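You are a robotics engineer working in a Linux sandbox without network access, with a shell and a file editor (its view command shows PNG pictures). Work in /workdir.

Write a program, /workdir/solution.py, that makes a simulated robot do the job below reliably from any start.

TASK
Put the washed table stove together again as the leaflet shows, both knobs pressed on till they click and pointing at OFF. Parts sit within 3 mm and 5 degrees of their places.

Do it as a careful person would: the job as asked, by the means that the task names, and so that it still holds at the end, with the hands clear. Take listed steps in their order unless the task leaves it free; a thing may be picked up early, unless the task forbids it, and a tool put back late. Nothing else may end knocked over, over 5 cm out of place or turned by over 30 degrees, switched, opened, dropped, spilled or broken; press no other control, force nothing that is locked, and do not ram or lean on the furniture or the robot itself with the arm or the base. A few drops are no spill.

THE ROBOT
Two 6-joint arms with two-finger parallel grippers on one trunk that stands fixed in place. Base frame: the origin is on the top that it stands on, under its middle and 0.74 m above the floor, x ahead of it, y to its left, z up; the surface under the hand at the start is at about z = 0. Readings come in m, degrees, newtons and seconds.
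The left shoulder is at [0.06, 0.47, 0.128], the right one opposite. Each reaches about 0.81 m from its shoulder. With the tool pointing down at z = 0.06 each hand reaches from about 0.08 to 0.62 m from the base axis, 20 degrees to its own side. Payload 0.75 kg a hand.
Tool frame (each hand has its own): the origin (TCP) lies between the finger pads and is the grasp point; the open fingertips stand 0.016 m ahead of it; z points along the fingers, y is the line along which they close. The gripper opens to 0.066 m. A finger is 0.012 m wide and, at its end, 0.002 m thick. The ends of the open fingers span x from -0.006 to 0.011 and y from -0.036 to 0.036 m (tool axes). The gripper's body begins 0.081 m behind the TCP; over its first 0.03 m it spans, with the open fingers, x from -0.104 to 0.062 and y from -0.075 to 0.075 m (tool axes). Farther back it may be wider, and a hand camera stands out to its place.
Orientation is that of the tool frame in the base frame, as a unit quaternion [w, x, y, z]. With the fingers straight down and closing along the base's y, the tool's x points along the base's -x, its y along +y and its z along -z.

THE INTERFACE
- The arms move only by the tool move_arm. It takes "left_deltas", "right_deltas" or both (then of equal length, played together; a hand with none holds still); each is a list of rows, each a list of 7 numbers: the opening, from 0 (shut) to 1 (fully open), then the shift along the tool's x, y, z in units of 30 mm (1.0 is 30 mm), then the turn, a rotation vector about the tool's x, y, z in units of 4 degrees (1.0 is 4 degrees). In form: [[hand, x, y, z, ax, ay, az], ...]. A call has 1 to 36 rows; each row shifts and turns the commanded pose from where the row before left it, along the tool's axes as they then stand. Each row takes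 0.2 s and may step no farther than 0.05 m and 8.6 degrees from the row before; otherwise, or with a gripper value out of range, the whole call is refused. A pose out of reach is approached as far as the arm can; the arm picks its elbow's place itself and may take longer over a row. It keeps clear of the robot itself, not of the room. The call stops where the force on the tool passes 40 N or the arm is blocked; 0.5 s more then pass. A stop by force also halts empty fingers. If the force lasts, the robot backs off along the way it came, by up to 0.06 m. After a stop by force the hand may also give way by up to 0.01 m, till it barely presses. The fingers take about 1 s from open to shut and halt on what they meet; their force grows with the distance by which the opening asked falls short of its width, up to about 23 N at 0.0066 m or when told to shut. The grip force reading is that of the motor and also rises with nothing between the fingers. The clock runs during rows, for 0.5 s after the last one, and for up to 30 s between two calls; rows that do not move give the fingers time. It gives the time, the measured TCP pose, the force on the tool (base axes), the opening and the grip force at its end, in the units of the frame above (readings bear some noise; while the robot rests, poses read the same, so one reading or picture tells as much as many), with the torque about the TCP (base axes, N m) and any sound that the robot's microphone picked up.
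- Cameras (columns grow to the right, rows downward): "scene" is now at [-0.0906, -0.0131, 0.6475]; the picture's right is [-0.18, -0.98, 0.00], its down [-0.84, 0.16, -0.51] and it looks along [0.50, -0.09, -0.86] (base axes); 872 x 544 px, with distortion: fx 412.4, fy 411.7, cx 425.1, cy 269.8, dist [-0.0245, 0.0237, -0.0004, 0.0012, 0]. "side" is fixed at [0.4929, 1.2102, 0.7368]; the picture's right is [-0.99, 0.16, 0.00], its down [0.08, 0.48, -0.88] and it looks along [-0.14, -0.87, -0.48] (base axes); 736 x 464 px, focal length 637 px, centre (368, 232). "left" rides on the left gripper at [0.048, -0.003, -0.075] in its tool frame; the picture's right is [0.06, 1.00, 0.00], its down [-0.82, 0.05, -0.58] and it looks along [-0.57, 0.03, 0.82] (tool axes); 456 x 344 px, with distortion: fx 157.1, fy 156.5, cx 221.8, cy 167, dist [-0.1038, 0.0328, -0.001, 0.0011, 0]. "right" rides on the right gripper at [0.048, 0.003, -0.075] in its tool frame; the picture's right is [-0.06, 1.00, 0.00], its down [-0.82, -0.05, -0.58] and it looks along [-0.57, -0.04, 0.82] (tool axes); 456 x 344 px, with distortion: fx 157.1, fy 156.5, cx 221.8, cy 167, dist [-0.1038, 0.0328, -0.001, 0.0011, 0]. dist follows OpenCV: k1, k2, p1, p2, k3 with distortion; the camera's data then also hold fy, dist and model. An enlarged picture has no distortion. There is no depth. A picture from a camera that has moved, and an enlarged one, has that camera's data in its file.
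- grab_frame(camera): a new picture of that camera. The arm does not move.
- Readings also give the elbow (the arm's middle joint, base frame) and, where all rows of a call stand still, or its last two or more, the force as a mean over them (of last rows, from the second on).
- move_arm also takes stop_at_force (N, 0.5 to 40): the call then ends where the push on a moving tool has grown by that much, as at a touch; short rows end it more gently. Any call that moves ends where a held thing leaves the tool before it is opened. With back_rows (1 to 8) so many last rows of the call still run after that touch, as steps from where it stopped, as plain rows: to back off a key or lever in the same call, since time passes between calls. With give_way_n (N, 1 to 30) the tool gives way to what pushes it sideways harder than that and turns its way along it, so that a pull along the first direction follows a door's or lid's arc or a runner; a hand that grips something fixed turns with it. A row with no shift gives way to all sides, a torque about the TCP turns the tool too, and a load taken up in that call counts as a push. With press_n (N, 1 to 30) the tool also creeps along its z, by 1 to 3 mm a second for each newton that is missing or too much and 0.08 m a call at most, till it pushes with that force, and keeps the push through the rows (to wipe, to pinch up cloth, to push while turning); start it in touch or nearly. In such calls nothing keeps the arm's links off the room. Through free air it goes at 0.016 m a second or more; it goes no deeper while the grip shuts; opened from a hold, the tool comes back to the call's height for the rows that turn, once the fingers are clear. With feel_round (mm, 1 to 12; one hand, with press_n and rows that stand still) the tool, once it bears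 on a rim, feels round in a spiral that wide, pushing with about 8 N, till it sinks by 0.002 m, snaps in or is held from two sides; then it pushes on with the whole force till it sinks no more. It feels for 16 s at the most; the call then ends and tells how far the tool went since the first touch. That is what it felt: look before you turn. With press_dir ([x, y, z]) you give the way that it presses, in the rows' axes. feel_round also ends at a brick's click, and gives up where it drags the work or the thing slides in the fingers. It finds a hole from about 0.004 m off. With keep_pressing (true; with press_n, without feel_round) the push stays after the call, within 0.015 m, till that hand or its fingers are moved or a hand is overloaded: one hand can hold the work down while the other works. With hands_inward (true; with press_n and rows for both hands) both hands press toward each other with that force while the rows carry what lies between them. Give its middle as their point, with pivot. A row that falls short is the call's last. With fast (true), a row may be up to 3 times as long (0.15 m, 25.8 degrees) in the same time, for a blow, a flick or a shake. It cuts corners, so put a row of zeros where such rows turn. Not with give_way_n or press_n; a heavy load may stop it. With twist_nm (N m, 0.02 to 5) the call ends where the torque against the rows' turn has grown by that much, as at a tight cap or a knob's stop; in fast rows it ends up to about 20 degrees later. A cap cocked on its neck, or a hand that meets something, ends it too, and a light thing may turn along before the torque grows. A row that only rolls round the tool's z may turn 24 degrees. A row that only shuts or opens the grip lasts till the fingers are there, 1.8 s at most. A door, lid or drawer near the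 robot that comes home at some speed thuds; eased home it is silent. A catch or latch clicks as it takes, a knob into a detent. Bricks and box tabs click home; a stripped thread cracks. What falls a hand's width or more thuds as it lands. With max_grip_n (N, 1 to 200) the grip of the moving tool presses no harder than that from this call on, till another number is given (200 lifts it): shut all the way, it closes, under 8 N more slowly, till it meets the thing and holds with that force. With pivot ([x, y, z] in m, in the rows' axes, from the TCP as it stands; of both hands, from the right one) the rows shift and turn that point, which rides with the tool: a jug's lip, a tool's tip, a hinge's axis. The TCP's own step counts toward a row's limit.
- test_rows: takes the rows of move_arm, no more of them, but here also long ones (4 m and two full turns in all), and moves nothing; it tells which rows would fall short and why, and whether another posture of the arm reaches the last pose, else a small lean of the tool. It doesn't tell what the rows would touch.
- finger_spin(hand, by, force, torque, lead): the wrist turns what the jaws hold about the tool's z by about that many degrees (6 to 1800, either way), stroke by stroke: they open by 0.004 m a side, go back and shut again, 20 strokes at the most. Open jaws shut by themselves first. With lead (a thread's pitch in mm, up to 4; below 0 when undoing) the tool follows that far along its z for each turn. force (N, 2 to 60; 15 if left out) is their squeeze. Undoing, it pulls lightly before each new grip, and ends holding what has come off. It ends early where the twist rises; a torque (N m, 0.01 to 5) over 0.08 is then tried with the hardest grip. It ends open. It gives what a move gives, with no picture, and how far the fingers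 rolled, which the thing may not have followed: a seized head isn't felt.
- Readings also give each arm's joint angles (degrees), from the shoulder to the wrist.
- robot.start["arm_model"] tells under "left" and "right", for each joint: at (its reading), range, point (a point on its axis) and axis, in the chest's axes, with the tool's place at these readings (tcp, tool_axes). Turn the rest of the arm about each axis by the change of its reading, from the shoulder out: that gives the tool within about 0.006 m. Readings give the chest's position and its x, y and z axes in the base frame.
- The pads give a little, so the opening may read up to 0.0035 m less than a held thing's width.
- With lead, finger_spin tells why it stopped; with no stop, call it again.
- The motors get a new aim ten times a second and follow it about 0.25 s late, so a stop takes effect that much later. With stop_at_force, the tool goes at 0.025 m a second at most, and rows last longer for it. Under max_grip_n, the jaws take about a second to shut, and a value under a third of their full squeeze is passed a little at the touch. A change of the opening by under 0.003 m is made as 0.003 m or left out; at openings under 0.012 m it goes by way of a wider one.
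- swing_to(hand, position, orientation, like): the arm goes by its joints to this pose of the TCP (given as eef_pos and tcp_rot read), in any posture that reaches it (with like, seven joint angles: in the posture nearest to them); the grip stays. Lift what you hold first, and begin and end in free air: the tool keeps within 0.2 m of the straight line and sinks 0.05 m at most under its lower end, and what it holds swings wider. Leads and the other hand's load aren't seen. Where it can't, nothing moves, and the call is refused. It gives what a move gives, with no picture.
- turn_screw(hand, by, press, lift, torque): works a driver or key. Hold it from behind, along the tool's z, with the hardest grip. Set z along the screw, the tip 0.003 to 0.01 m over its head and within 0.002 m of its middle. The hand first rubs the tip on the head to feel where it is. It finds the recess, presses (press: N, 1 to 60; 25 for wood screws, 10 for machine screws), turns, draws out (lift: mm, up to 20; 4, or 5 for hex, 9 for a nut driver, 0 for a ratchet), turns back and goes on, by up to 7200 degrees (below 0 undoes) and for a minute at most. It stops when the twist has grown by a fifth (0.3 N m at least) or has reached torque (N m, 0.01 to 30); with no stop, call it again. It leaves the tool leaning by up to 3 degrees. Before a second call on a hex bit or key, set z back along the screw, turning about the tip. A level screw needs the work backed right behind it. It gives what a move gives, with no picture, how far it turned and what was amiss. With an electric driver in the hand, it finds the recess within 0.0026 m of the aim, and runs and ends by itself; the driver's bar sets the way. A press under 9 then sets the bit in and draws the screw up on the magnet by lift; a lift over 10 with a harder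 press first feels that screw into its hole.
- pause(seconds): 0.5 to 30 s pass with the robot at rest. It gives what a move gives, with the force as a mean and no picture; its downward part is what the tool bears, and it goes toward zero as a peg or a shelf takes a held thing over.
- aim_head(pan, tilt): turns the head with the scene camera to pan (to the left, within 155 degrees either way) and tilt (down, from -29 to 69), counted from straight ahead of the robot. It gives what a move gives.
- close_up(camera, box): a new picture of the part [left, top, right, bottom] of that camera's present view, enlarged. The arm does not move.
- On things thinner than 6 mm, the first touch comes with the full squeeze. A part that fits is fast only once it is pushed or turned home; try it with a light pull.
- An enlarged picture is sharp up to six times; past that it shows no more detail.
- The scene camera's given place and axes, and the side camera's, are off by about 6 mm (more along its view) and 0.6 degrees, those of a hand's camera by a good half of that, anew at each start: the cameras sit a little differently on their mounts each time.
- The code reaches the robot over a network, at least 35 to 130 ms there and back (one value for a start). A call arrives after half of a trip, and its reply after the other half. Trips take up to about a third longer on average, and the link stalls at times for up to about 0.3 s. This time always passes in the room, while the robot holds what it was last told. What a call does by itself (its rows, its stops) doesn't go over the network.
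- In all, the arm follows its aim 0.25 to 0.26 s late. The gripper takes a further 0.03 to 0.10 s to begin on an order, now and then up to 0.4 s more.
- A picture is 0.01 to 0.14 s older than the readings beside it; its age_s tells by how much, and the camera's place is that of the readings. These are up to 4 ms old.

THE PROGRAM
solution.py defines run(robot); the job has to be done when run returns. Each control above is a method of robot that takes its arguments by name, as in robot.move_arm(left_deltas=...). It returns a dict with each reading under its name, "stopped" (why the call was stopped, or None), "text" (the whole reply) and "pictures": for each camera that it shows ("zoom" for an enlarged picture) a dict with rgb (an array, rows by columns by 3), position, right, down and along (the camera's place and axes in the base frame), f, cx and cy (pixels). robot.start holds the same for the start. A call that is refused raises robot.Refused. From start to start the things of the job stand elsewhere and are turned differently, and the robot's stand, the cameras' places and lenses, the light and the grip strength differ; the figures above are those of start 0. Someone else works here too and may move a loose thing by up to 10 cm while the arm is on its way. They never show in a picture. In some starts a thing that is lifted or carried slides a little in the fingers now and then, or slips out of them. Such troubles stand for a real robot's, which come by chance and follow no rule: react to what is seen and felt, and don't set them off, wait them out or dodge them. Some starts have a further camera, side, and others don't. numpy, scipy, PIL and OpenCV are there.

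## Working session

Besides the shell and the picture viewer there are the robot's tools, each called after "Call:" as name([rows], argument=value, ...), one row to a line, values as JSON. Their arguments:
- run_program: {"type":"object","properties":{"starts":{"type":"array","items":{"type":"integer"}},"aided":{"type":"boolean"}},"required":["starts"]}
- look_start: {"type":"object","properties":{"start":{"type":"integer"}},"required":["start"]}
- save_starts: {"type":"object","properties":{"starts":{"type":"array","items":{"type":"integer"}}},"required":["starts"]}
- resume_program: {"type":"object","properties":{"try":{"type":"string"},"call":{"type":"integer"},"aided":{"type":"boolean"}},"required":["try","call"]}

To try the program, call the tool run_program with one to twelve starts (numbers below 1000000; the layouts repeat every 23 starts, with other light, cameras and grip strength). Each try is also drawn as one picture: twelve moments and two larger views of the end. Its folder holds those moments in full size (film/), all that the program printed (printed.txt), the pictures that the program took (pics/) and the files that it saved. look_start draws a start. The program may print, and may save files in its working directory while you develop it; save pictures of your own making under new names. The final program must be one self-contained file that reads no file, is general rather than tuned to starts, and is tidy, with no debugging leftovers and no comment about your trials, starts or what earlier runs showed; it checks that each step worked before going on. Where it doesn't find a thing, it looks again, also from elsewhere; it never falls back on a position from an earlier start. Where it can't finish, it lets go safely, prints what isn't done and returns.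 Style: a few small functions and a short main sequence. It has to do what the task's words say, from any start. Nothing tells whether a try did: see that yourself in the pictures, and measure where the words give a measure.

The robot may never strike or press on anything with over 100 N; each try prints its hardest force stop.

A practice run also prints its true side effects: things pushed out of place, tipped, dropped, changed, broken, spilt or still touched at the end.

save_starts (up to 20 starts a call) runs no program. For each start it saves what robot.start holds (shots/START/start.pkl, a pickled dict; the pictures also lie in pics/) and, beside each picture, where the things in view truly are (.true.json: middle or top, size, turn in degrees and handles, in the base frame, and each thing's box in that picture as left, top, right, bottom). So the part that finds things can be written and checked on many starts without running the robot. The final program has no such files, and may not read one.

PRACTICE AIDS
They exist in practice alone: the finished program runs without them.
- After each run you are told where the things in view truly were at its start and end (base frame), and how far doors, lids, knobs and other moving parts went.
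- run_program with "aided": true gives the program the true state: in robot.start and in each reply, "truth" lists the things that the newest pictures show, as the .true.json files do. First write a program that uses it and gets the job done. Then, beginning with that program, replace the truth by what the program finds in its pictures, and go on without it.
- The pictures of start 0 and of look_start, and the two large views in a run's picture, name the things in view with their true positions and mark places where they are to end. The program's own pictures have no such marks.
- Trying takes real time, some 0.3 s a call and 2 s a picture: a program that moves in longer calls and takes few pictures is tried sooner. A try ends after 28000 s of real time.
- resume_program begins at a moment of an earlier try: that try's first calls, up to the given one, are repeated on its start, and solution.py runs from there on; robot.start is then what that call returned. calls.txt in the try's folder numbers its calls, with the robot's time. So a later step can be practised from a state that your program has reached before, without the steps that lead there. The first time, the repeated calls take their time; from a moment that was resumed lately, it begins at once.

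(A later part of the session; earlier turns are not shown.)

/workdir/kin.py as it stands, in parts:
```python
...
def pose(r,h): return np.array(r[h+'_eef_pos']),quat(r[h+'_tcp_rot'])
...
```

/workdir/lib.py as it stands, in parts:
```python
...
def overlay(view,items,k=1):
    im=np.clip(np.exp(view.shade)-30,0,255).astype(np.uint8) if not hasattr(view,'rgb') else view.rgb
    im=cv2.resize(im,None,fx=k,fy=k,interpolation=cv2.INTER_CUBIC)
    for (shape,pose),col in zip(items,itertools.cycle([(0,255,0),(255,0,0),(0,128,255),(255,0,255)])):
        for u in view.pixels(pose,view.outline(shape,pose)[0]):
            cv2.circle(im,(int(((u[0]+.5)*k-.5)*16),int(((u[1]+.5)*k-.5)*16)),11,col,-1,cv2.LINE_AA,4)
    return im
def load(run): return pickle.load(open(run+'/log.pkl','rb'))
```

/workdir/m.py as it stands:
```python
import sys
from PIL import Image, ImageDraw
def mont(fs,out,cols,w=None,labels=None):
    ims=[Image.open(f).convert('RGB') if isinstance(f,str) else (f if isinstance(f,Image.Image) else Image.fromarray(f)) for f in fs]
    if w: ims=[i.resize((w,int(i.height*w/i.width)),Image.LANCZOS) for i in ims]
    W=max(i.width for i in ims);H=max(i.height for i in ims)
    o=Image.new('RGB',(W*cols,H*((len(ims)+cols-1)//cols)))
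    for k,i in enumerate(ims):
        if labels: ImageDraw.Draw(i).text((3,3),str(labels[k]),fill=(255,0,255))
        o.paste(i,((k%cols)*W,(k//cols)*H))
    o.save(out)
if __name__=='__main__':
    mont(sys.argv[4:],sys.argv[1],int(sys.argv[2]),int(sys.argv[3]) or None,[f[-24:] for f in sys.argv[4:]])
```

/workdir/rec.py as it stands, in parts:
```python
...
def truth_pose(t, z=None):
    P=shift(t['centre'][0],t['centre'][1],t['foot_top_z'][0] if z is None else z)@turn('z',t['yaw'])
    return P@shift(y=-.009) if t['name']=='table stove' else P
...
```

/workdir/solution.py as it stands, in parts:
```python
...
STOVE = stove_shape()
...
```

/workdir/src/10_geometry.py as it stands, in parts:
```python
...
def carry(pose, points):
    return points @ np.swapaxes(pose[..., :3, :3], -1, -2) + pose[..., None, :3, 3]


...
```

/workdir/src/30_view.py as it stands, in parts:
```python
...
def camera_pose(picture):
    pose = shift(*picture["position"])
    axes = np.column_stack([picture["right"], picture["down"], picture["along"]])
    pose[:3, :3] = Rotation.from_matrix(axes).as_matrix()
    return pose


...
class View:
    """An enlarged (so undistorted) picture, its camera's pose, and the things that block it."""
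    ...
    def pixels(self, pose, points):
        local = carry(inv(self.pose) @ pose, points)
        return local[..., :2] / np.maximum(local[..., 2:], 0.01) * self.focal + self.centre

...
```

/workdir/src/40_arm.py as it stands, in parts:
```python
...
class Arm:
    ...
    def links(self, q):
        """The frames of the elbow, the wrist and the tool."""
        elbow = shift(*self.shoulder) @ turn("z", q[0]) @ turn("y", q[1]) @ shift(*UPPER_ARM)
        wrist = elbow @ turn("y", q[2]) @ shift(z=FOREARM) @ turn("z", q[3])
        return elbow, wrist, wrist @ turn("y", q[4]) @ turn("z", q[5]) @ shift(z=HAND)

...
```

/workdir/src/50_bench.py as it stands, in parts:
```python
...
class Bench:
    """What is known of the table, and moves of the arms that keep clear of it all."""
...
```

```bash
cd /workdir; cat src/25_things.py src/30_view.py
```

```text
TOP = 60
BURNERS = [(-93, 43, TOP), (93, 43, TOP)]
SPINDLES = [(-93, -85, TOP), (93, -85, TOP)]
LEGS = list(itertools.product((-66, 66), repeat=2))
FINGER = [[(16, -1.85, 8.15, 0.2, 2.3), (-34, -19.5, 18.5, 5.2, 22.4)],
          [(-30, -17, 17, 5, 21), (-45, -23, 24, 6.5, 30), (-81, -34, 24, 10, 42)]]


@functools.cache
def fingers(width):
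    """The two fingers in the tool's axes, from sections of (z, x from, x to, y from, y to)."""
    return Shape(*[hull([(x, side * (width / MM / 2 + y), z) for z, *spans in sections
                         for x in spans[:2] for y in spans[2:]], DARK)
                   for side in (-1, 1) for sections in FINGER])


def stove_shape():
    pieces = []
    for (x, y, z), stub, spindle in zip(BURNERS, (21, 15), SPINDLES):
        pieces += [tube(5, 8.8, 0, 4.5, (x + dx, y + dy, z), DARK) for dx, dy in LEGS]
        pieces += [tube(0, 24.8, 0, 4.8, (x, y, z), DARK, 1.5), tube(0, stub, 4.8, 18.1, (x, y, z), DARK, 2.5),
                   tube(0, stub - 4, 18.1, 18.2, (x, y, z), DARK),
                   tube(0, 10, 0, 9, spindle, DARK, 2), tube(0, 3, 9, 20.3, spindle, ANY, 1.5)]
    return Shape(*pieces)


def stand_shape():
    pieces = [tube(0, 3.8, 0, 16, (x, y, 0), DARK, 1) for x, y in LEGS]
    for axis, side in itertools.product((1, -1), repeat=2):
        for out, z, size in ((66, 19.6, (6.8, 139, 7.6)), (66, 32, (6.8, 6.8, 18)), (46, 44.3, (47, 6.8, 6.8))):
            pieces.append(block((*(side * out, 0)[::axis], z), (*size[:2][::axis], size[2]), DARK, 1))
    return Shape(*pieces)


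def crown_shape(r):
    boss = [(0, 17.3), (r - 7.7, 17.3), (r - 7.7, 21), (r - 8.7, 22), (0, 22)]
    return Shape(tube(0, r - 2.6, 0, 8), tube(0, r, 8, 17.3), lathe(boss))


def cap_shape(r):
    return Shape(lathe([(0, 0), (r, 0), (r, 7.6), (r / 2, 9.4), (0, 10)], tone=DARK, radius=1))


STOVE = stove_shape()
BODY = Shape(block((0, 0, 34), (380, 260, 52), BRIGHT, 8))
LEAFLET = Shape(hull([(x, y, z) for x in (-185, 185) for y, z in ((-70, 0), (70, 0), (70, 266))], BRIGHT))
DISH = Shape(tube(25.2, 48.8, 0, 3), lathe([(48.8, 3), (48.8, 0.01), (49.5, 0), (56, 14), (52.5, 14)]))
BEZEL = Shape(lathe([(10.55, 0), (23, 0), (23, 8), (10.55, 8.5)]))
KNOB = Shape(tube(0, 17.5, 0, 12.5, tone=DARK, radius=0.5), block((0, 0, 20), (11, 34.5, 15), DARK, 2.5),
             block((0, 9.2, 27.6), (3.2, 13.4, 0.3), BRIGHT))


# ---------------------------------------------------------------- parts and their grasps

@dataclass(eq=False)
class Grasp:
    """The tool's pose in a part's axes, the part's width there, and how much the planner dislikes it."""
    tool: np.ndarray
    width: float
    opening: float
    cost: float


def pinches(tips, width, spare, yaws=(0,), leans=(0, 15, 28, 38, -15, -28), at=(0, 0), roll=0):
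    """Grasps with the fingertips at that height (in millimetres), leaning about the closing line."""
    grasps = []
    for yaw, lean in itertools.product(yaws, leans):
        z = tips + 4 * np.cos(np.radians(lean)) + 5 * abs(np.sin(np.radians(lean)))
        tool = (shift(*np.multiply((*at, z), MM)) @ turn("z", yaw) @ turn("x", roll)
                @ turn("y", 180 - lean) @ shift(x=-3.2 * MM, z=-12 * MM))
        grasps.append(Grasp(tool, width * MM, min((width + spare) * MM, OPEN), (lean / 25) ** 2))
    return grasps


@dataclass(eq=False)
class Kind:
    """A sort of part. It looks alike after so many turns; it slides by lead onto its seats, down to height."""
    name: str
    shape: Shape
    turns: int
    grasps: list
    spots: list
    height: float
    lead: float

    def seats(self):
        return [shift(x * MM, y * MM, (z + self.height) * MM) for x, y, z in self.spots]


OPEN, ROUND = 0.066, 24
RIM = [grasp for side in (1, -1) for grasp in pinches(4.5, 3, 11, leans=(0,), at=(0, 52 * side), roll=-22 * side)]
KINDS = [
    Kind("drip dish", DISH, ROUND, RIM, BURNERS, 0, 18),
    Kind("large burner crown", crown_shape(28.5), ROUND, pinches(9, 56, 20), BURNERS[:1], 5, 13),
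    Kind("small burner crown", crown_shape(21.5), ROUND, pinches(9, 42, 20), BURNERS[1:], 5, 13),
    Kind("large flame cap", cap_shape(30), ROUND, pinches(2, 60, 20), BURNERS[:1], 22, 10),
    Kind("small flame cap", cap_shape(23), ROUND, pinches(2, 46, 20), BURNERS[1:], 22, 10),
    Kind("pan stand", stand_shape(), 4, pinches(36, 7, 20, (0, 180), (0, 15, 28), (29, 0)), BURNERS, 0, 5),
    Kind("knob bezel", BEZEL, ROUND, pinches(2, 46, 20), SPINDLES, 0, 21),
    Kind("stove knob", KNOB, 1, pinches(14, 11, 20, (90, 270)) + pinches(14, 34.5, 20, (0, 180)), SPINDLES, 9, 12),
]


@dataclass(eq=False)
class Part:
    kind: Kind
    pose: np.ndarray
    seat: np.ndarray = None


# ---------------------------------------------------------------- pictures

def camera_pose(picture):
    pose = shift(*picture["position"])
    axes = np.column_stack([picture["right"], picture["down"], picture["along"]])
    pose[:3, :3] = Rotation.from_matrix(axes).as_matrix()
    return pose


def zoom_box(lens, points):
    """The part of a camera's whole picture that holds the points (given in its own axes)."""
    height, width = lens["rgb"].shape[:2]
    flat = np.clip(points[:, :2] / np.maximum(points[:, 2:], 0.02), -1.6, 1.6)
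    r2 = (flat ** 2).sum(1, keepdims=True)
    k1, k2 = lens.get("dist", (0, 0))[:2]
    pixels = flat * (1 + k1 * r2 + k2 * r2 ** 2) * lens["f"] + [lens["cx"], lens["cy"]]
    size = np.array([width, height]) * np.clip((np.ptp(pixels, axis=0) / [width, height]).max(), 0.18, 0.9)
    corner = np.clip((pixels.min(0) + pixels.max(0) - size) / 2, 0, [width, height] - size)
    return [int(v) for v in (*corner, *(corner + size))]


class View:
    """An enlarged (so undistorted) picture, its camera's pose, and the things that block it."""

    def __init__(self, picture, pose, screens=()):
        self.pose, self.screens = pose, list(screens)
        self.focal, self.centre = picture["f"], np.array([picture["cx"], picture["cy"]])
        self.size = np.array(picture["rgb"].shape[1::-1])
        self.colour = cv2.GaussianBlur(picture["rgb"].astype(np.float32), (0, 0), 0.8)
        self.shade = np.log(self.colour + 30)
        self.maps = {}

    def pixels(self, pose, points):
        local = carry(inv(self.pose) @ pose, points)
        return local[..., :2] / np.maximum(local[..., 2:], 0.01) * self.focal + self.centre

    def shows(self, pixels, margin=3):
        return ((pixels > margin) & (pixels < self.size - 1 - margin)).all(-1)

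    def scale(self, pose):
        """Pixels to a millimetre at that place."""
        return self.focal * MM / norm(pose[:3, 3] - self.pose[:3, 3])

    @staticmethod
    def sample(image, pixels):
        return cv2.remap(image, pixels.astype(np.float32), None, cv2.INTER_LINEAR)

    def normals(self, pose, points, along, out):
        """Pixels of edge points, and the unit vectors across the edges that point outward."""
        pixels = self.pixels(pose, points)
        across = unit(self.pixels(pose, points + along * 0.1 * MM) - pixels)[..., ::-1] * [1, -1]
        outward = self.pixels(pose, points + out * 0.1 * MM) - pixels
        return pixels, across * np.sign((across * outward).sum(-1, keepdims=True))

    def outline(self, shape, pose):
        """The shape's edges that lie open to this view."""
        eye = self.pose[None, :3, 3]
        edges = shape.outline(carry(inv(pose), eye)[0])
        seen = self.shows(self.pixels(pose, edges[0]))
        for screen, place in self.screens:
            points = carry(inv(place) @ pose, edges[0][seen])
            seen[seen] = ~screen.hides(points, carry(inv(place), eye)[0], 1.2 * MM)
        return [column[seen] for column in edges]

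    def edge_map(self, blur):
        """Edge directions with and without their sign, evened out in strength and spread by blur."""
        blur = 2 ** (round(2 * np.log2(max(blur, 1))) / 2)
        if blur not in self.maps:
            shade = cv2.GaussianBlur(self.shade, (0, 0), 0.5 + blur / 5)
            gx, gy = (cv2.Sobel(shade, -1, *order) * (1 + blur / 5) / 8 for order in ((1, 0), (0, 1)))
            power = (gx * gx + gy * gy).mean(2) + 0.03 ** 2
            layers = [gx.mean(2) / np.sqrt(power), gy.mean(2) / np.sqrt(power),
                      (gx * gx - gy * gy).mean(2) / power, (2 * gx * gy).mean(2) / power]
            self.maps[blur] = cv2.GaussianBlur(np.dstack(layers), (0, 0), blur)
        return self.maps[blur]

    def scores(self, edges, pose, guesses, blur):
        """How well the edges of a thing near pose match the picture at each guessed pose."""
        points, along, out, tone = (column[::len(edges[0]) // 150 + 1] for column in edges)
        nx, ny = self.normals(pose, points, along, out)[1].T
        weights = np.column_stack([nx * tone, ny * tone, (nx * nx - ny * ny) * (tone == ANY),
                                   2 * nx * ny * (tone == ANY)])
        found = self.sample(self.edge_map(blur), self.pixels(guesses, points))
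        return np.einsum("hnk,nk->h", found, weights) / len(points)

    def nearest_edges(self, pixels, across, tone, window):
        """For each expected edge: how far across the picture shows it, and whether it does."""
        steps = np.arange(-window - 1.5, window + 1.6, 0.5)
        strip = self.sample(self.colour, pixels[:, None] + steps[:, None] * across[:, None])
        change = (strip[:, 4:] - strip[:, :-4]) / (strip.mean(1, keepdims=True) + 30)
        strength = np.where(tone[:, None] == ANY, norm(change, axis=2) / 3 ** 0.5, change.mean(2) * tone[:, None])
        steps, before, at, after = steps[3:-3], strength[:, :-2], strength[:, 1:-1], strength[:, 2:]
        peaks = (at >= before) & (at > after) & (at > 0.04)
        best = (peaks * np.sqrt(np.abs(at)) * np.exp(-0.5 * (steps / window) ** 2)).argmax(1)
        before, at, after, found = (v[np.arange(len(best)), best] for v in (before, at, after, peaks))
        return steps[best] + 0.25 * (before - after) / np.minimum(before - 2 * at + after, -1e-6), found


@dataclass
class Match:
    pose: np.ndarray
    share: float
    count: int


def hunt(view, shape, pose, spread):
    """A coarse search round pose; spread is its doubt in the shape's own axes (see twist)."""
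    edges = view.outline(shape, pose)
    if len(edges[0]) < 12:
        return pose
    random, best, spread = np.random.default_rng(0), np.zeros((1, 6)), np.array(spread, float)
    doubt = max(*spread[:3], *np.radians(spread[3:]) * shape.reach / MM) * view.scale(pose)
    for stage, count in enumerate((1500, 500, 400, 300, 300)):
        trials = np.vstack([best, best[np.arange(count) % len(best)]
                            + random.normal(size=(count, 6)) * spread * 0.55 ** stage])
        scores = view.scores(edges, pose, pose @ twist(trials), min(doubt / 3, 6) * 0.7 ** stage)
        best = trials[np.argsort(-scores)[:8]]
    return pose @ twist(best[0])


def refine(view, shape, pose, spread, prior=None):
    """Lay the shape's outline onto the picture's edges, staying within spread of the prior pose."""
    prior, spread = pose if prior is None else prior, np.maximum(spread, 1e-3)
    vector, share, count = untwist(inv(prior) @ pose), 0.0, 0
    for step, window in enumerate((5, 4, 3, 2, 2, 2)):
        if step % 3 == 0:
            points, along, out, tone = view.outline(shape, pose)
        if len(points) < 12:
            break
        pixels, across = view.normals(pose, points, along, out)
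        gaps, found = view.nearest_edges(pixels, across, tone, window)
        slopes = ((view.pixels(prior @ twist(vector + np.eye(6) * 0.01), points) - pixels) * across).sum(2).T / 0.01
        change = np.zeros(6)
        for _ in range(4):
            weights = found / (1 + ((gaps - slopes @ change) / (window / 4)) ** 2)
            change = np.linalg.solve(slopes.T * weights @ slopes + np.diag(spread ** -2),
                                     slopes.T @ (weights * gaps) - vector / spread ** 2)
        vector = vector + change
        pose = prior @ twist(vector)
        count = int((found & (np.abs(gaps - slopes @ change) < 1)).sum())
        share = count / len(points)
    return Match(pose, share, count)


def fit(view, shape, pose, spread):
    return refine(view, shape, hunt(view, shape, pose, spread), spread, pose)
```

```bash
cd /workdir; cat src/40_arm.py src/50_bench.py; cat rec.py lib.py
```

```text
# ---------------------------------------------------------------- arms

UPPER_ARM, FOREARM, HAND = (0.06, 0.0, 0.3), 0.3, 0.1997
JOINT_LOW = np.array([-170, -95, 32, -100, 12, -170])
JOINT_HIGH = np.array([170, 66, 165, 100, 120, 170])


def balls(*axes, radius):
    centres = grid(*map(np.atleast_1d, axes))
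    return np.column_stack([centres, np.full(len(centres), radius)]) * MM


UPPER_BALLS = balls(-60, 0, np.linspace(-240, 0, 9), radius=28)
FOREARM_BALLS = balls(0, 0, np.linspace(-300, 0, 10), radius=38)
HAND_BALLS = np.vstack([balls(np.linspace(-92, 50, 7), np.linspace(-63, 63, 6), [-93, -113], radius=16),
                        balls(-90, 0, -122, radius=38), balls(0, 0, [-140, -170, -200], radius=42)])


class Arm:
    """One arm: its kinematics as calibrated against the stove, its moves and its camera."""

    def __init__(self, robot, side):
        self.robot, self.side = robot, side
        self.shoulder = np.array([0.06, 0.47 if side == "left" else -0.47, 0.128])
        self.lens = robot.start["pictures"][side]
        self.offsets, self.origin, self.sightings = np.zeros(6), np.eye(4), []
        self.bias, self.way, self.opening = np.zeros(6), np.zeros(6), OPEN
        self.load = self.hold = None
        self.read(robot.start)
        self.command = self.joints
        self.mount = inv(self.forward(self.joints)) @ camera_pose(self.lens)

    def links(self, q):
        """The frames of the elbow, the wrist and the tool."""
        elbow = shift(*self.shoulder) @ turn("z", q[0]) @ turn("y", q[1]) @ shift(*UPPER_ARM)
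        wrist = elbow @ turn("y", q[2]) @ shift(z=FOREARM) @ turn("z", q[3])
        return elbow, wrist, wrist @ turn("y", q[4]) @ turn("z", q[5]) @ shift(z=HAND)

    def forward(self, q):
        return self.links(q)[2]

    def inverse(self, tool):
        wrist = tool[:3, 3] - HAND * tool[:3, 2] - self.shoulder
        upper, span = norm(UPPER_ARM), norm(wrist)
        bend = np.arccos(np.clip((span ** 2 - upper ** 2 - FOREARM ** 2) / (2 * upper * FOREARM), -1, 1))
        lift = np.arctan2(FOREARM * np.sin(bend), upper + FOREARM * np.cos(bend))
        crank = np.arctan2(UPPER_ARM[0], UPPER_ARM[2])
        q = np.degrees([np.arctan2(wrist[1], wrist[0]),
                        np.arctan2(norm(wrist[:2]), wrist[2]) - lift - crank, bend + crank])
        m = (turn("z", q[0]) @ turn("y", q[1] + q[2])).T[:3, :3] @ tool[:3, :3]
        return np.r_[q, np.degrees([np.arctan2(m[1, 2], m[0, 2]), np.arccos(np.clip(m[2, 2], -1, 1)),
                                    np.arctan2(m[2, 1], -m[2, 0])])]

    def tool_at(self, q):
        return self.origin @ self.forward(q + self.offsets)

    def joints_for(self, tool):
        return self.inverse(inv(self.origin) @ tool) - self.offsets

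    @property
    def tool(self):
        return self.tool_at(self.joints)

    def read(self, reply):
        tool = shift(*reply[self.side + "_eef_pos"])
        tool[:3, :3] = Rotation.from_quat(np.roll(reply[self.side + "_tcp_rot"], -1)).as_matrix()
        self.joints, self.width, self.reply = self.inverse(tool), reply[self.side + "_grip_width"], reply

    def rows(self, commands):
        poses = [self.forward(q) for q in (self.command, *commands)]
        steps = [untwist(inv(a) @ b) / [30, 30, 30, 4, 4, 4] for a, b in zip(poses, poses[1:])]
        return [[self.opening / OPEN, *map(float, step)] for step in steps]

    def send(self, commands, **options):
        for first in range(0, len(commands), 36):
            batch = commands[first:first + 36]
            self.read(self.robot.move_arm(**{self.side + "_deltas": self.rows(batch)}, **options))
            self.command = batch[-1]
            behind = norm(self.forward(self.command)[:3, 3] - self.forward(self.joints)[:3, 3])
            if self.reply["stopped"] or behind > 0.06:
                self.command, self.way = self.joints, np.zeros(6)
                raise Trouble(f"the {self.side} arm was held up ({self.reply['stopped']})")

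    def aim(self, q):
        """The command that brings the joints to q: it leads by their sag and, the way they go, their friction."""
        reach = norm(self.forward(q)[:2, 3] - self.shoulder[:2])
        sag = np.array([0, -1.8 * reach, -0.55, 0, 0.1, 0])
        return q + sag + self.bias + self.way * [0.1, 1.45 * reach, 0.22, 0.08, 0.17, 0.08]

    def follow(self, path, free=True):
        """Go along a path of joint angles; after a move through free air, learn what the aim lacked."""
        commands, last = [], self.joints
        for q in path:
            before, self.way = self.way, np.where(np.abs(q - last) > 0.06, np.sign(q - last), self.way)
            if not commands and np.any(before != self.way):
                commands.append(self.aim(last))
            commands.append(self.aim(q))
            last = q
        self.send(commands + [commands[-1]] * 2)
        if free:
            self.bias = np.clip(self.bias + last - self.joints, -2.5, 2.5)

    def sweep(self, start, end):
        """Joint angles evenly spaced from start to end."""
        poses = np.array([self.forward(q) for q in np.linspace(start, end, 5)])
        moves = untwist(inv(poses[:-1]) @ poses[1:])
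        count = 4 * max(norm(moves[:, :3], axis=1).max() / 32, norm(moves[:, 3:], axis=1).max() / 6.5)
        return list(np.linspace(start, end, int(count) + 2)[1:])

    def line(self, start, goal, step=10):
        """Joint angles that take the tool straight from the start pose to the goal, step millimetres apart."""
        move = untwist(inv(start) @ goal)
        count = int(max(norm(move[:3]) / step, norm(move[3:]) / 4)) + 1
        return [self.joints_for(start @ twist(move * k / count)) for k in range(1, count + 1)]

    def glide(self, goal, step=10, free=True):
        path = self.line(self.tool, goal, step)
        if np.any(path < JOINT_LOW - 8) or np.any(path > JOINT_HIGH + 6):
            raise Trouble(f"the {self.side} arm cannot go there")
        self.follow(path, free)

    def settle(self, goal, within, tries=4):
        """Come down to the goal in shrinking steps until the tool is within so many millimetres of its vertical."""
        for height in np.linspace(1.2 * tries, 0, tries) * MM:
            self.glide(shift(z=height) @ goal)
            if height < 0.7 * tries * MM and norm((self.tool - goal)[:2, 3]) < within * MM:
                break

    def anchor(self):
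        """Make the robot's command a known one again, in free air."""
        self.bias, self.way = np.zeros(6), np.zeros(6)
        self.command = self.aim(self.joints)
        tool = self.forward(self.command)
        quaternion = np.roll(Rotation.from_matrix(tool[:3, :3]).as_quat(), 1)
        self.read(self.robot.swing_to(hand=self.side, position=tool[:3, 3].tolist(), orientation=quaternion.tolist()))

    def grip(self, opening, **options):
        self.opening = float(np.clip(opening, 0, OPEN))
        self.send([self.command] * 3, **options)

    def look(self, points, screens=()):
        """An enlarged picture of the points from the hand's camera."""
        box = zoom_box(self.lens, carry(inv(self.tool @ self.mount), points))
        picture = self.robot.close_up(camera=self.side, box=box)["pictures"]["zoom"]
        return View(picture, self.tool @ self.mount, [(fingers(self.width), self.tool), *screens])

    def find_fingers(self):
        """Learn how the camera sits on the hand from the outline of the open fingers."""
        view = self.look(carry(self.tool, grid([-0.02, 0.02], [-0.045, 0.045], [-0.02, 0.025])))
        view.screens = []
        match = fit(view, fingers(self.width), self.tool, (5, 4, 6, 0.4, 0.4, 0.4))
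        if match.share < 0.4:
            raise Trouble(f"the {self.side} camera does not show its fingers")
        self.mount = inv(match.pose) @ view.pose

    def calibrate(self, camera):
        """Take in the camera's true pose and fit the joints' offsets and the place of the arm's base."""
        self.sightings.append((self.joints, camera @ inv(self.mount)))
        doubt = np.r_[1.5, 0.5, 0.7, 2.5, 1.5, 1.5, 8, 8, 1, 0.1, 0.1, 0.6]

        def misses(x):
            self.offsets, self.origin = x[:6], twist(x[6:])
            errors = untwist(np.array([inv(seen) @ self.tool_at(q) for q, seen in self.sightings]))
            return np.r_[(errors / [0.4, 0.4, 0.4, 0.15, 0.15, 0.15]).ravel(), x / doubt]

        misses(least_squares(misses, np.zeros(12), x_scale=doubt, loss="soft_l1", f_scale=2).x)


# ---------------------------------------------------------------- the bench and the way through it

ROOMY = 25 * MM
ARM_BASE = Shape(tube(0, 112, 0, 10), tube(0, 75, 0, 80), tube(0, 50, 80, 150))
POLE = Shape(tube(0, 45, 0, 70), hull([(x - z / 6, y, z) for x in (-22, 22) for y in (-22, 22) for z in (0, 600)]))
CORNER = Shape(block((100, 700, 300), (200, 1400, 600)), block((-600, -100, 300), (1200, 200, 600)),
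               block((-600, 0, 330), (1200, 100, 60)))


def down(x, y, z, yaw, lean=0):
    """The tool pointing down at a place, its fingers leaning toward the direction yaw."""
    return shift(x, y, z) @ turn("z", yaw) @ turn("y", 180 - lean)


def raised(pose, height):
    return shift(z=height * MM) @ pose


def backed(tool, distance):
    return tool @ shift(z=-distance * MM)


class Bench:
    """What is known of the table, and moves of the arms that keep clear of it all."""

    def __init__(self, robot):
        self.robot, self.arms = robot, [Arm(robot, side) for side in ("left", "right")]
        self.fixtures = [(POLE, np.eye(4))] + [(ARM_BASE, shift(*arm.shoulder[:2])) for arm in self.arms]
        self.stove, self.parts = None, []

    def obstacles(self, skip):
        """Shapes with their poses and the margins that their uncertain places call for."""
        found = [(shape, pose, 5 * MM) for shape, pose in self.fixtures]
        if self.stove is not None:
            found.append((BODY, self.stove, -2 * MM))
            found.append((STOVE, self.stove, -2 * MM))
        return found + [(part.kind.shape, part.pose, (5 if part.seat is None else -2) * MM)
                        for part in self.parts if part is not skip]

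    def clearance(self, arm, postures, opening, skip=None, load=None):
        """The least room round the arm in each posture; load holds points that ride with the tool."""
        tips = fingers(round(opening, 3)).edges[::9, :3]
        if load is not None:
            tips = np.vstack([tips, load])
        groups = UPPER_BALLS, FOREARM_BALLS, np.vstack([HAND_BALLS, np.pad(tips, ((0, 0), (0, 1)))])
        frames = arm.origin @ np.array([arm.links(q + arm.offsets) for q in postures])
        upper, forearm, hand = (carry(frames[:, k], group[:, :3]) for k, group in enumerate(groups))
        own = norm(hand[:, :, None] - upper[:, None], axis=-1) - groups[2][:, 3:] - UPPER_BALLS[:, 3]
        points = np.concatenate([upper[:, 2:], forearm, hand], 1)
        radii = np.vstack(groups)[2:, 3]
        room = points[..., 2] + 5 * MM
        for shape, pose, margin in self.obstacles(skip):
            room = np.minimum(room, shape.distance(carry(inv(pose), points), 0.075) - margin)
        return np.minimum((room - radii).min(1), own.min((1, 2)))

    def costs(self, arm, tools, opening, skip=None, load=None):
        """How awkward each row of tool poses is for the arm; infinite where it cannot take them."""
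        postures = np.array([[arm.joints_for(tool) for tool in row] for row in tools])
        fits = ((postures > JOINT_LOW) & (postures < JOINT_HIGH)).all((1, 2))
        costs = np.full(len(tools), np.inf)
        if fits.any():
            q = postures[fits]
            room = np.reshape(self.clearance(arm, q.reshape(-1, 6), opening, skip, load), q.shape[:2])
            tight = np.clip(1 - room / ROOMY, 0, 1) ** 2 * 3 + np.where(room > 0, 0, np.inf)
            strain = (np.maximum(60 - q[..., 2], 0) / 20) ** 2 + (q[..., 3] / 40) ** 2 + (q[..., 5] / 150) ** 2
            costs[fits] = (tight + strain).mean(1)
        return costs

    def route(self, arm, goal):
        """The shortest free path to the goal's joint angles, directly or by way of raised postures."""
        load = None if arm.load is None else carry(arm.hold, arm.load.kind.shape.edges[::7, :3])
        opening, ends = max(arm.width, arm.opening), (arm.joints, goal)
        places = np.array([arm.tool_at(q)[:3, 3] for q in ends])
        slack = self.clearance(arm, ends, opening, arm.load, load) - MM

        @functools.cache
        def is_free(start, end):
            postures = np.linspace(start, end, 2 * len(arm.sweep(start, end)) + 1)
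            away = norm(np.array([arm.tool_at(q)[:3, 3] for q in postures])[:, None] - places, axis=2)
            needed = np.minimum((slack + 0.1 * away).min(1), 15 * MM)
            return np.all(self.clearance(arm, postures, opening, arm.load, load) > needed)

        def stops(near, far):
            poses = [down(arm.shoulder[0] + r, arm.shoulder[1], z, 0, lean)
                     for r, lean in ((0.26, 0), (0.36, 0), (0.46, 0), (0.56, 20)) for z in (0.17, 0.24)]
            return [near] + [arm.inverse(pose) + (near + share * (far - near)) * [1, 0, 0, 0, 0, 1]
                             for pose in poses for share in (0, 0.4)]

        routes = [(ends[0], a, b, goal) for a in stops(*ends) for b in stops(*ends[::-1])]
        for route in sorted(routes, key=lambda route: norm(np.diff(route, axis=0) * [1, 1, 1, .5, .5, .2], axis=1).sum()):
            legs = [(tuple(a), tuple(b)) for a, b in zip(route, route[1:]) if a is not b]
            if all(is_free(*leg) for leg in legs):
                return [q for leg in legs for q in arm.sweep(*leg)]
        raise Trouble(f"the {arm.side} arm has no free way")

    def travel(self, arm, tool):
        arm.bias = np.zeros(6)
        arm.follow(self.route(arm, arm.joints_for(tool)))

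    def park(self, arm):
        self.travel(arm, down(0.3, arm.shoulder[1] * 0.88, 0.3, 0))



import pickle, time, traceback
class Rec:
    """dev only: records every call"""
    def __init__(s, robot):
        s._r=robot; s.start=robot.start; s.Refused=robot.Refused; s.log=[('start',{},robot.start)]; s.truth={}
        s.note(robot.start)
    def note(s, r):
        s.last_truth=r.get('truth',[])
    def __getattr__(s, name):
        def call(**k):
            try: r=getattr(s._r,name)(**k)
            except s.Refused as e:
                s.log.append((name,k,('refused',str(e)))); raise
            s.log.append((name,k,r)); s.note(r); return r
        return call
    def save(s, **extra):
        pickle.dump((s.log,extra),open('log.pkl','wb'))
def truth_pose(t, z=None):
    P=shift(t['centre'][0],t['centre'][1],t['foot_top_z'][0] if z is None else z)@turn('z',t['yaw'])
    return P@shift(y=-.009) if t['name']=='table stove' else P
np.set_printoptions(precision=2,suppress=True,linewidth=170,floatmode='fixed',sign=' ')
def down(x,y,z,yaw,lean=0): return shift(x,y,z)@turn('z',yaw)@turn('y',180-lean)
import glob,sys,pickle
for f in sorted(glob.glob('/workdir/src/[0-9]*.py')): exec(compile(open(f).read(),f,'exec'))
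exec(open('/workdir/rec.py').read())
from m import mont
def overlay(view,items,k=1):
    im=np.clip(np.exp(view.shade)-30,0,255).astype(np.uint8) if not hasattr(view,'rgb') else view.rgb
    im=cv2.resize(im,None,fx=k,fy=k,interpolation=cv2.INTER_CUBIC)
    for (shape,pose),col in zip(items,itertools.cycle([(0,255,0),(255,0,0),(0,128,255),(255,0,255)])):
        for u in view.pixels(pose,view.outline(shape,pose)[0]):
            cv2.circle(im,(int(((u[0]+.5)*k-.5)*16),int(((u[1]+.5)*k-.5)*16)),11,col,-1,cv2.LINE_AA,4)
    return im
def load(run): return pickle.load(open(run+'/log.pkl','rb'))
```

```bash
cd /workdir; cat m.py; python3 -c "
import json
d=json.load(open('shots/0/pics/000_scene.true.json')) if __import__('os').path.exists('shots/0/pics/000_scene.true.json') else None
print(type(d)); 
print(json.dumps(d)[:3000])
"; ls shots/0 shots/0/pics; ls runs
```

```text
import sys
from PIL import Image, ImageDraw
def mont(fs,out,cols,w=None,labels=None):
    ims=[Image.open(f).convert('RGB') if isinstance(f,str) else (f if isinstance(f,Image.Image) else Image.fromarray(f)) for f in fs]
    if w: ims=[i.resize((w,int(i.height*w/i.width)),Image.LANCZOS) for i in ims]
    W=max(i.width for i in ims);H=max(i.height for i in ims)
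    o=Image.new('RGB',(W*cols,H*((len(ims)+cols-1)//cols)))
    for k,i in enumerate(ims):
        if labels: ImageDraw.Draw(i).text((3,3),str(labels[k]),fill=(255,0,255))
        o.paste(i,((k%cols)*W,(k//cols)*H))
    o.save(out)
if __name__=='__main__':
    mont(sys.argv[4:],sys.argv[1],int(sys.argv[2]),int(sys.argv[3]) or None,[f[-24:] for f in sys.argv[4:]])
<class 'dict'>
{"time_s": 0.0, "things": [{"name": "table stove", "centre": [0.265, -0.057, 0.04], "size": [0.38, 0.278, 0.08], "yaw": -178.0, "tilt": 0, "foot_top_z": [0.0, 0.08], "box": [321, 172, 519, 401]}, {"name": "drip dish", "centre": [0.188, 0.198, 0.007], "size": [0.112, 0.112, 0.014], "yaw": 62.0, "tilt": 0, "foot_top_z": [0.0, 0.014], "box": [231, 311, 301, 377]}, {"name": "large burner crown", "centre": [0.131, 0.33, 0.011], "size": [0.056, 0.056, 0.022], "yaw": 66.0, "tilt": 0, "foot_top_z": [0.0, 0.022], "box": [156, 373, 199, 413]}, {"name": "large flame cap", "centre": [0.36, 0.395, 0.005], "size": [0.06, 0.06, 0.01], "yaw": 48.0, "tilt": 0, "foot_top_z": [0.0, 0.01], "box": [140, 259, 177, 290]}, {"name": "pan stand", "centre": [0.384, 0.191, 0.025], "size": [0.14, 0.14, 0.049], "yaw": 179.0, "tilt": 0, "foot_top_z": [0.0, 0.049], "box": [225, 202, 312, 284]}, {"name": "knob bezel", "centre": [0.61, 0.339, 0.004], "size": [0.046, 0.046, 0.009], "yaw": 116.0, "tilt": 0, "foot_top_z": [0.0, 0.009], "box": [191, 161, 215, 180]}, {"name": "drip dish", "centre": [0.163, -0.324, 0.007], "size": [0.112, 0.112, 0.014], "yaw": 29.0, "tilt": 0, "foot_top_z": [0.0, 0.014], "box": [547, 275, 615, 334]}, {"name": "small burner crown", "centre": [0.168, -0.562, 0.011], "size": [0.042, 0.042, 0.022], "yaw": -59.0, "tilt": 0, "foot_top_z": [0.0, 0.022], "box": [693, 266, 724, 292]}, {"name": "small flame cap",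 "centre": [0.557, -0.406, 0.005], "size": [0.046, 0.046, 0.01], "yaw": 155.0, "tilt": 0, "foot_top_z": [0.0, 0.01], "box": [537, 133, 559, 150]}, {"name": "pan stand", "centre": [0.405, -0.405, 0.025], "size": [0.14, 0.14, 0.049], "yaw": -116.0, "tilt": 0, "foot_top_z": [0.0, 0.049], "box": [533, 152, 616, 227]}, {"name": "knob bezel", "centre": [0.422, -0.555, 0.004], "size": [0.046, 0.046, 0.009], "yaw": 28.0, "tilt": 0, "foot_top_z": [0.0, 0.009], "box": [626, 167, 651, 186]}, {"name": "stove knob", "centre": [0.563, 0.209, 0.014], "size": [0.036, 0.035, 0.028], "yaw": 26.0, "tilt": 0, "foot_top_z": [0.0, 0.028], "box": [252, 165, 274, 185]}, {"name": "stove knob", "centre": [0.493, -0.623, 0.014], "size": [0.036, 0.035, 0.028], "yaw": 168.0, "tilt": 0, "foot_top_z": [0.0, 0.028], "box": [644, 139, 667, 156]}, {"name": "thumb nut", "centre": [0.299, 0.465, 0.009], "size": [0.025, 0.025, 0.017], "yaw": -90.0, "tilt": 0, "foot_top_z": [0.0, 0.017], "box": [98, 301, 118, 318]}, {"name": "thumb nut", "centre": [0.239, 0.465, 0.009], "size": [0.025, 0.025, 0.017], "yaw": -90.0, "tilt": 0, "foot_top_z": [0.0, 0.017], "box": [90, 334, 111, 351]}, {"name": "lamp lens", "centre": [0.469, 0.505, 0.038], "size": [0.05, 0.13, 0.076], "yaw": -90.0, "tilt": 0, "foot_top_z": [0.0, 0.076], "box": [54, 183, 128, 266]}]}
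shots/0:
pics
start.pkl

shots/0/pics:
000_left.json
000_left.png
000_left.true.json
000_right.json
000_right.png
000_right.true.json
000_scene.json
000_scene.png
000_scene.true.json
000_side.json
000_side.png
000_side.true.json
002_start0
003_start0
004_start1
004_start24
005_start17
006_start17
007_start1
007_start17
008_start2
```

View /workdir/start0/pics/000_scene.png

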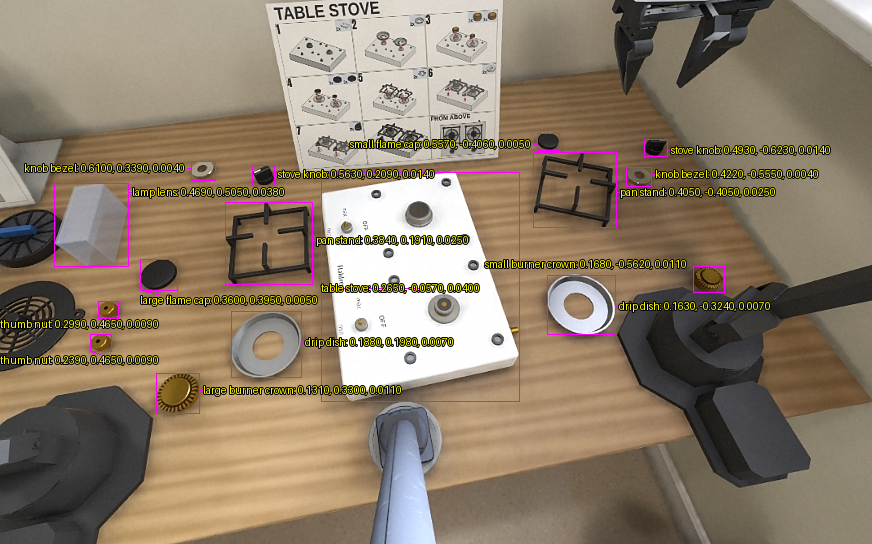

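View /workdir/start0/pics/000_side.png

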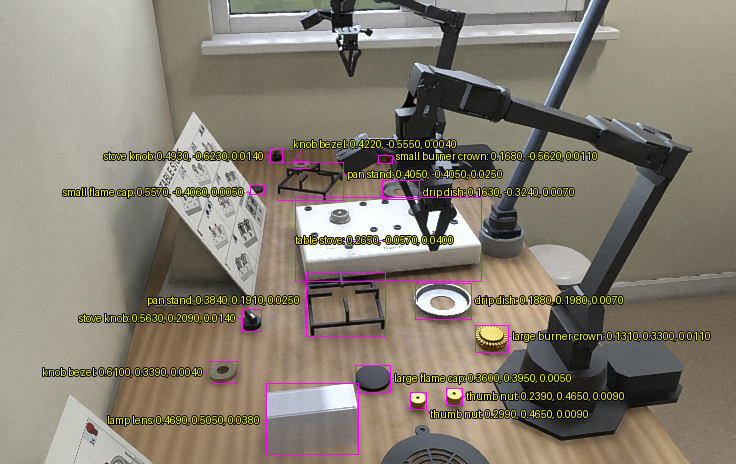

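```bash
cd /workdir; cat > a12.py <<'E'
from lib import *
import json,glob
for s in range(20):
    for f in sorted(glob.glob(f'shots/{s}/pics/*.true.json')):
        for t in json.load(open(f))['things']:
            if 'leaflet' in t['name'] and t['centre'][0]>0.5 and abs(t['centre'][1])<.35: print(s,f[-16:],t['name'],t['centre'],t['size'],t['yaw'],t['tilt'],t['foot_top_z'])
E
python3 a12.py | head -30
cat > a13.py <<'E'
from lib import *
import json
class R: pass
ims=[]
for s in (0,):
    r=R(); r.start=pickle.load(open(f'shots/{s}/start.pkl','rb'))
    b=Bench(r)
    things=json.load(open(f'shots/{s}/pics/000_scene.true.json'))['things']
    st=truth_pose([t for t in things if t['name']=='table stove'][0])
    for cam in ('side','scene'):
        p=r.start['pictures'][cam]; v=View(p,camera_pose(p)); v.rgb=p['rgb']
        im=overlay(v,b.fixtures+[(BODY,st),(STOVE,st)],2)
        for arm in b.arms:
            fr=arm.links(arm.joints)
            for f,g in zip(fr,(UPPER_BALLS,FOREARM_BALLS,HAND_BALLS)):
                for u,c,rad in zip(v.pixels(f,g[:,:3]),carry(f,g[:,:3]),g[:,3]):
                    cv2.circle(im,(int(u[0]*2),int(u[1]*2)),int(2*rad*v.focal/max(norm(c-v.pose[:3,3]),.1)),(255,255,0),1)
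        ims.append(im)
mont(ims[:1],'v/a.png',1); mont(ims[1:],'v/b.png',1)
E
python3 a13.py
```

```text
1 0_left.true.json leaflet [0.621, -0.02, 0.133] [0.42, 0.193, 0.265] -89.0 0 [0.0, 0.265]
1 _right.true.json leaflet [0.621, -0.02, 0.133] [0.42, 0.193, 0.265] -89.0 0 [0.0, 0.265]
1 _scene.true.json leaflet [0.621, -0.02, 0.133] [0.42, 0.193, 0.265] -89.0 0 [0.0, 0.265]
1 0_side.true.json leaflet [0.621, -0.02, 0.133] [0.42, 0.193, 0.265] -89.0 0 [0.0, 0.265]
2 0_left.true.json leaflet [0.59, -0.003, 0.133] [0.42, 0.193, 0.265] -93.0 0 [0.0, 0.265]
2 _right.true.json leaflet [0.59, -0.003, 0.133] [0.42, 0.193, 0.265] -93.0 0 [0.0, 0.265]
2 _scene.true.json leaflet [0.59, -0.003, 0.133] [0.42, 0.193, 0.265] -93.0 0 [0.0, 0.265]
2 0_side.true.json leaflet [0.59, -0.003, 0.133] [0.42, 0.193, 0.265] -93.0 0 [0.0, 0.265]
3 0_left.true.json leaflet [0.657, 0.006, 0.133] [0.42, 0.193, 0.265] -92.0 0 [0.0, 0.265]
3 _right.true.json leaflet [0.657, 0.006, 0.133] [0.42, 0.193, 0.265] -92.0 0 [0.0, 0.265]
3 _scene.true.json leaflet [0.657, 0.006, 0.133] [0.42, 0.193, 0.265] -92.0 0 [0.0, 0.265]
3 0_side.true.json leaflet [0.657, 0.006, 0.133] [0.42, 0.193, 0.265] -92.0 0 [0.0, 0.265]
12 0_left.true.json leaflet [0.651, -0.027, 0.133] [0.42, 0.193, 0.265] -90.0 0 [0.0, 0.265]
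12 _right.true.json leaflet [0.651, -0.027, 0.133] [0.42, 0.193, 0.265] -90.0 0 [0.0, 0.265]
12 _scene.true.json leaflet [0.651, -0.027, 0.133] [0.42, 0.193, 0.265] -90.0 0 [0.0, 0.265]
12 0_side.true.json leaflet [0.651, -0.027, 0.133] [0.42, 0.193, 0.265] -90.0 0 [0.0, 0.265]
13 0_left.true.json leaflet [0.61, 0.007, 0.133] [0.42, 0.193, 0.265] -91.0 0 [0.0, 0.265]
13 _right.true.json leaflet [0.61, 0.007, 0.133] [0.42, 0.193, 0.265] -91.0 0 [0.0, 0.265]
13 _scene.true.json leaflet [0.61, 0.007, 0.133] [0.42, 0.193, 0.265] -91.0 0 [0.0, 0.265]
13 0_side.true.json leaflet [0.61, 0.007, 0.133] [0.42, 0.193, 0.265] -91.0 0 [0.0, 0.265]
15 0_left.true.json leaflet [0.607, -0.037, 0.133] [0.42, 0.193, 0.265] -91.0 0 [0.0, 0.265]
15 _right.true.json leaflet [0.607, -0.037, 0.133] [0.42, 0.193, 0.265] -91.0 0 [0.0, 0.265]
15 _scene.true.json leaflet [0.607, -0.037, 0.133] [0.42, 0.193, 0.265] -91.0 0 [0.0, 0.265]
15 0_side.true.json leaflet [0.607, -0.037, 0.133] [0.42, 0.193, 0.265] -91.0 0 [0.0, 0.265]
17 0_left.true.json leaflet [0.587, -0.049, 0.133] [0.42, 0.193, 0.265] -88.0 0 [0.0, 0.265]
17 _right.true.json leaflet [0.587, -0.049, 0.133] [0.42, 0.193, 0.265] -88.0 0 [0.0, 0.265]
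17 _scene.true.json leaflet [0.587, -0.049, 0.133] [0.42, 0.193, 0.265] -88.0 0 [0.0, 0.265]
17 0_side.true.json leaflet [0.587, -0.049, 0.133] [0.42, 0.193, 0.265] -88.0 0 [0.0, 0.265]
19 0_left.true.json leaflet [0.645, 0.082, 0.133] [0.42, 0.193, 0.265] -94.0 0 [0.0, 0.265]
19 _right.true.json leaflet [0.645, 0.082, 0.133] [0.42, 0.193, 0.265] -94.0 0 [0.0, 0.265]
```

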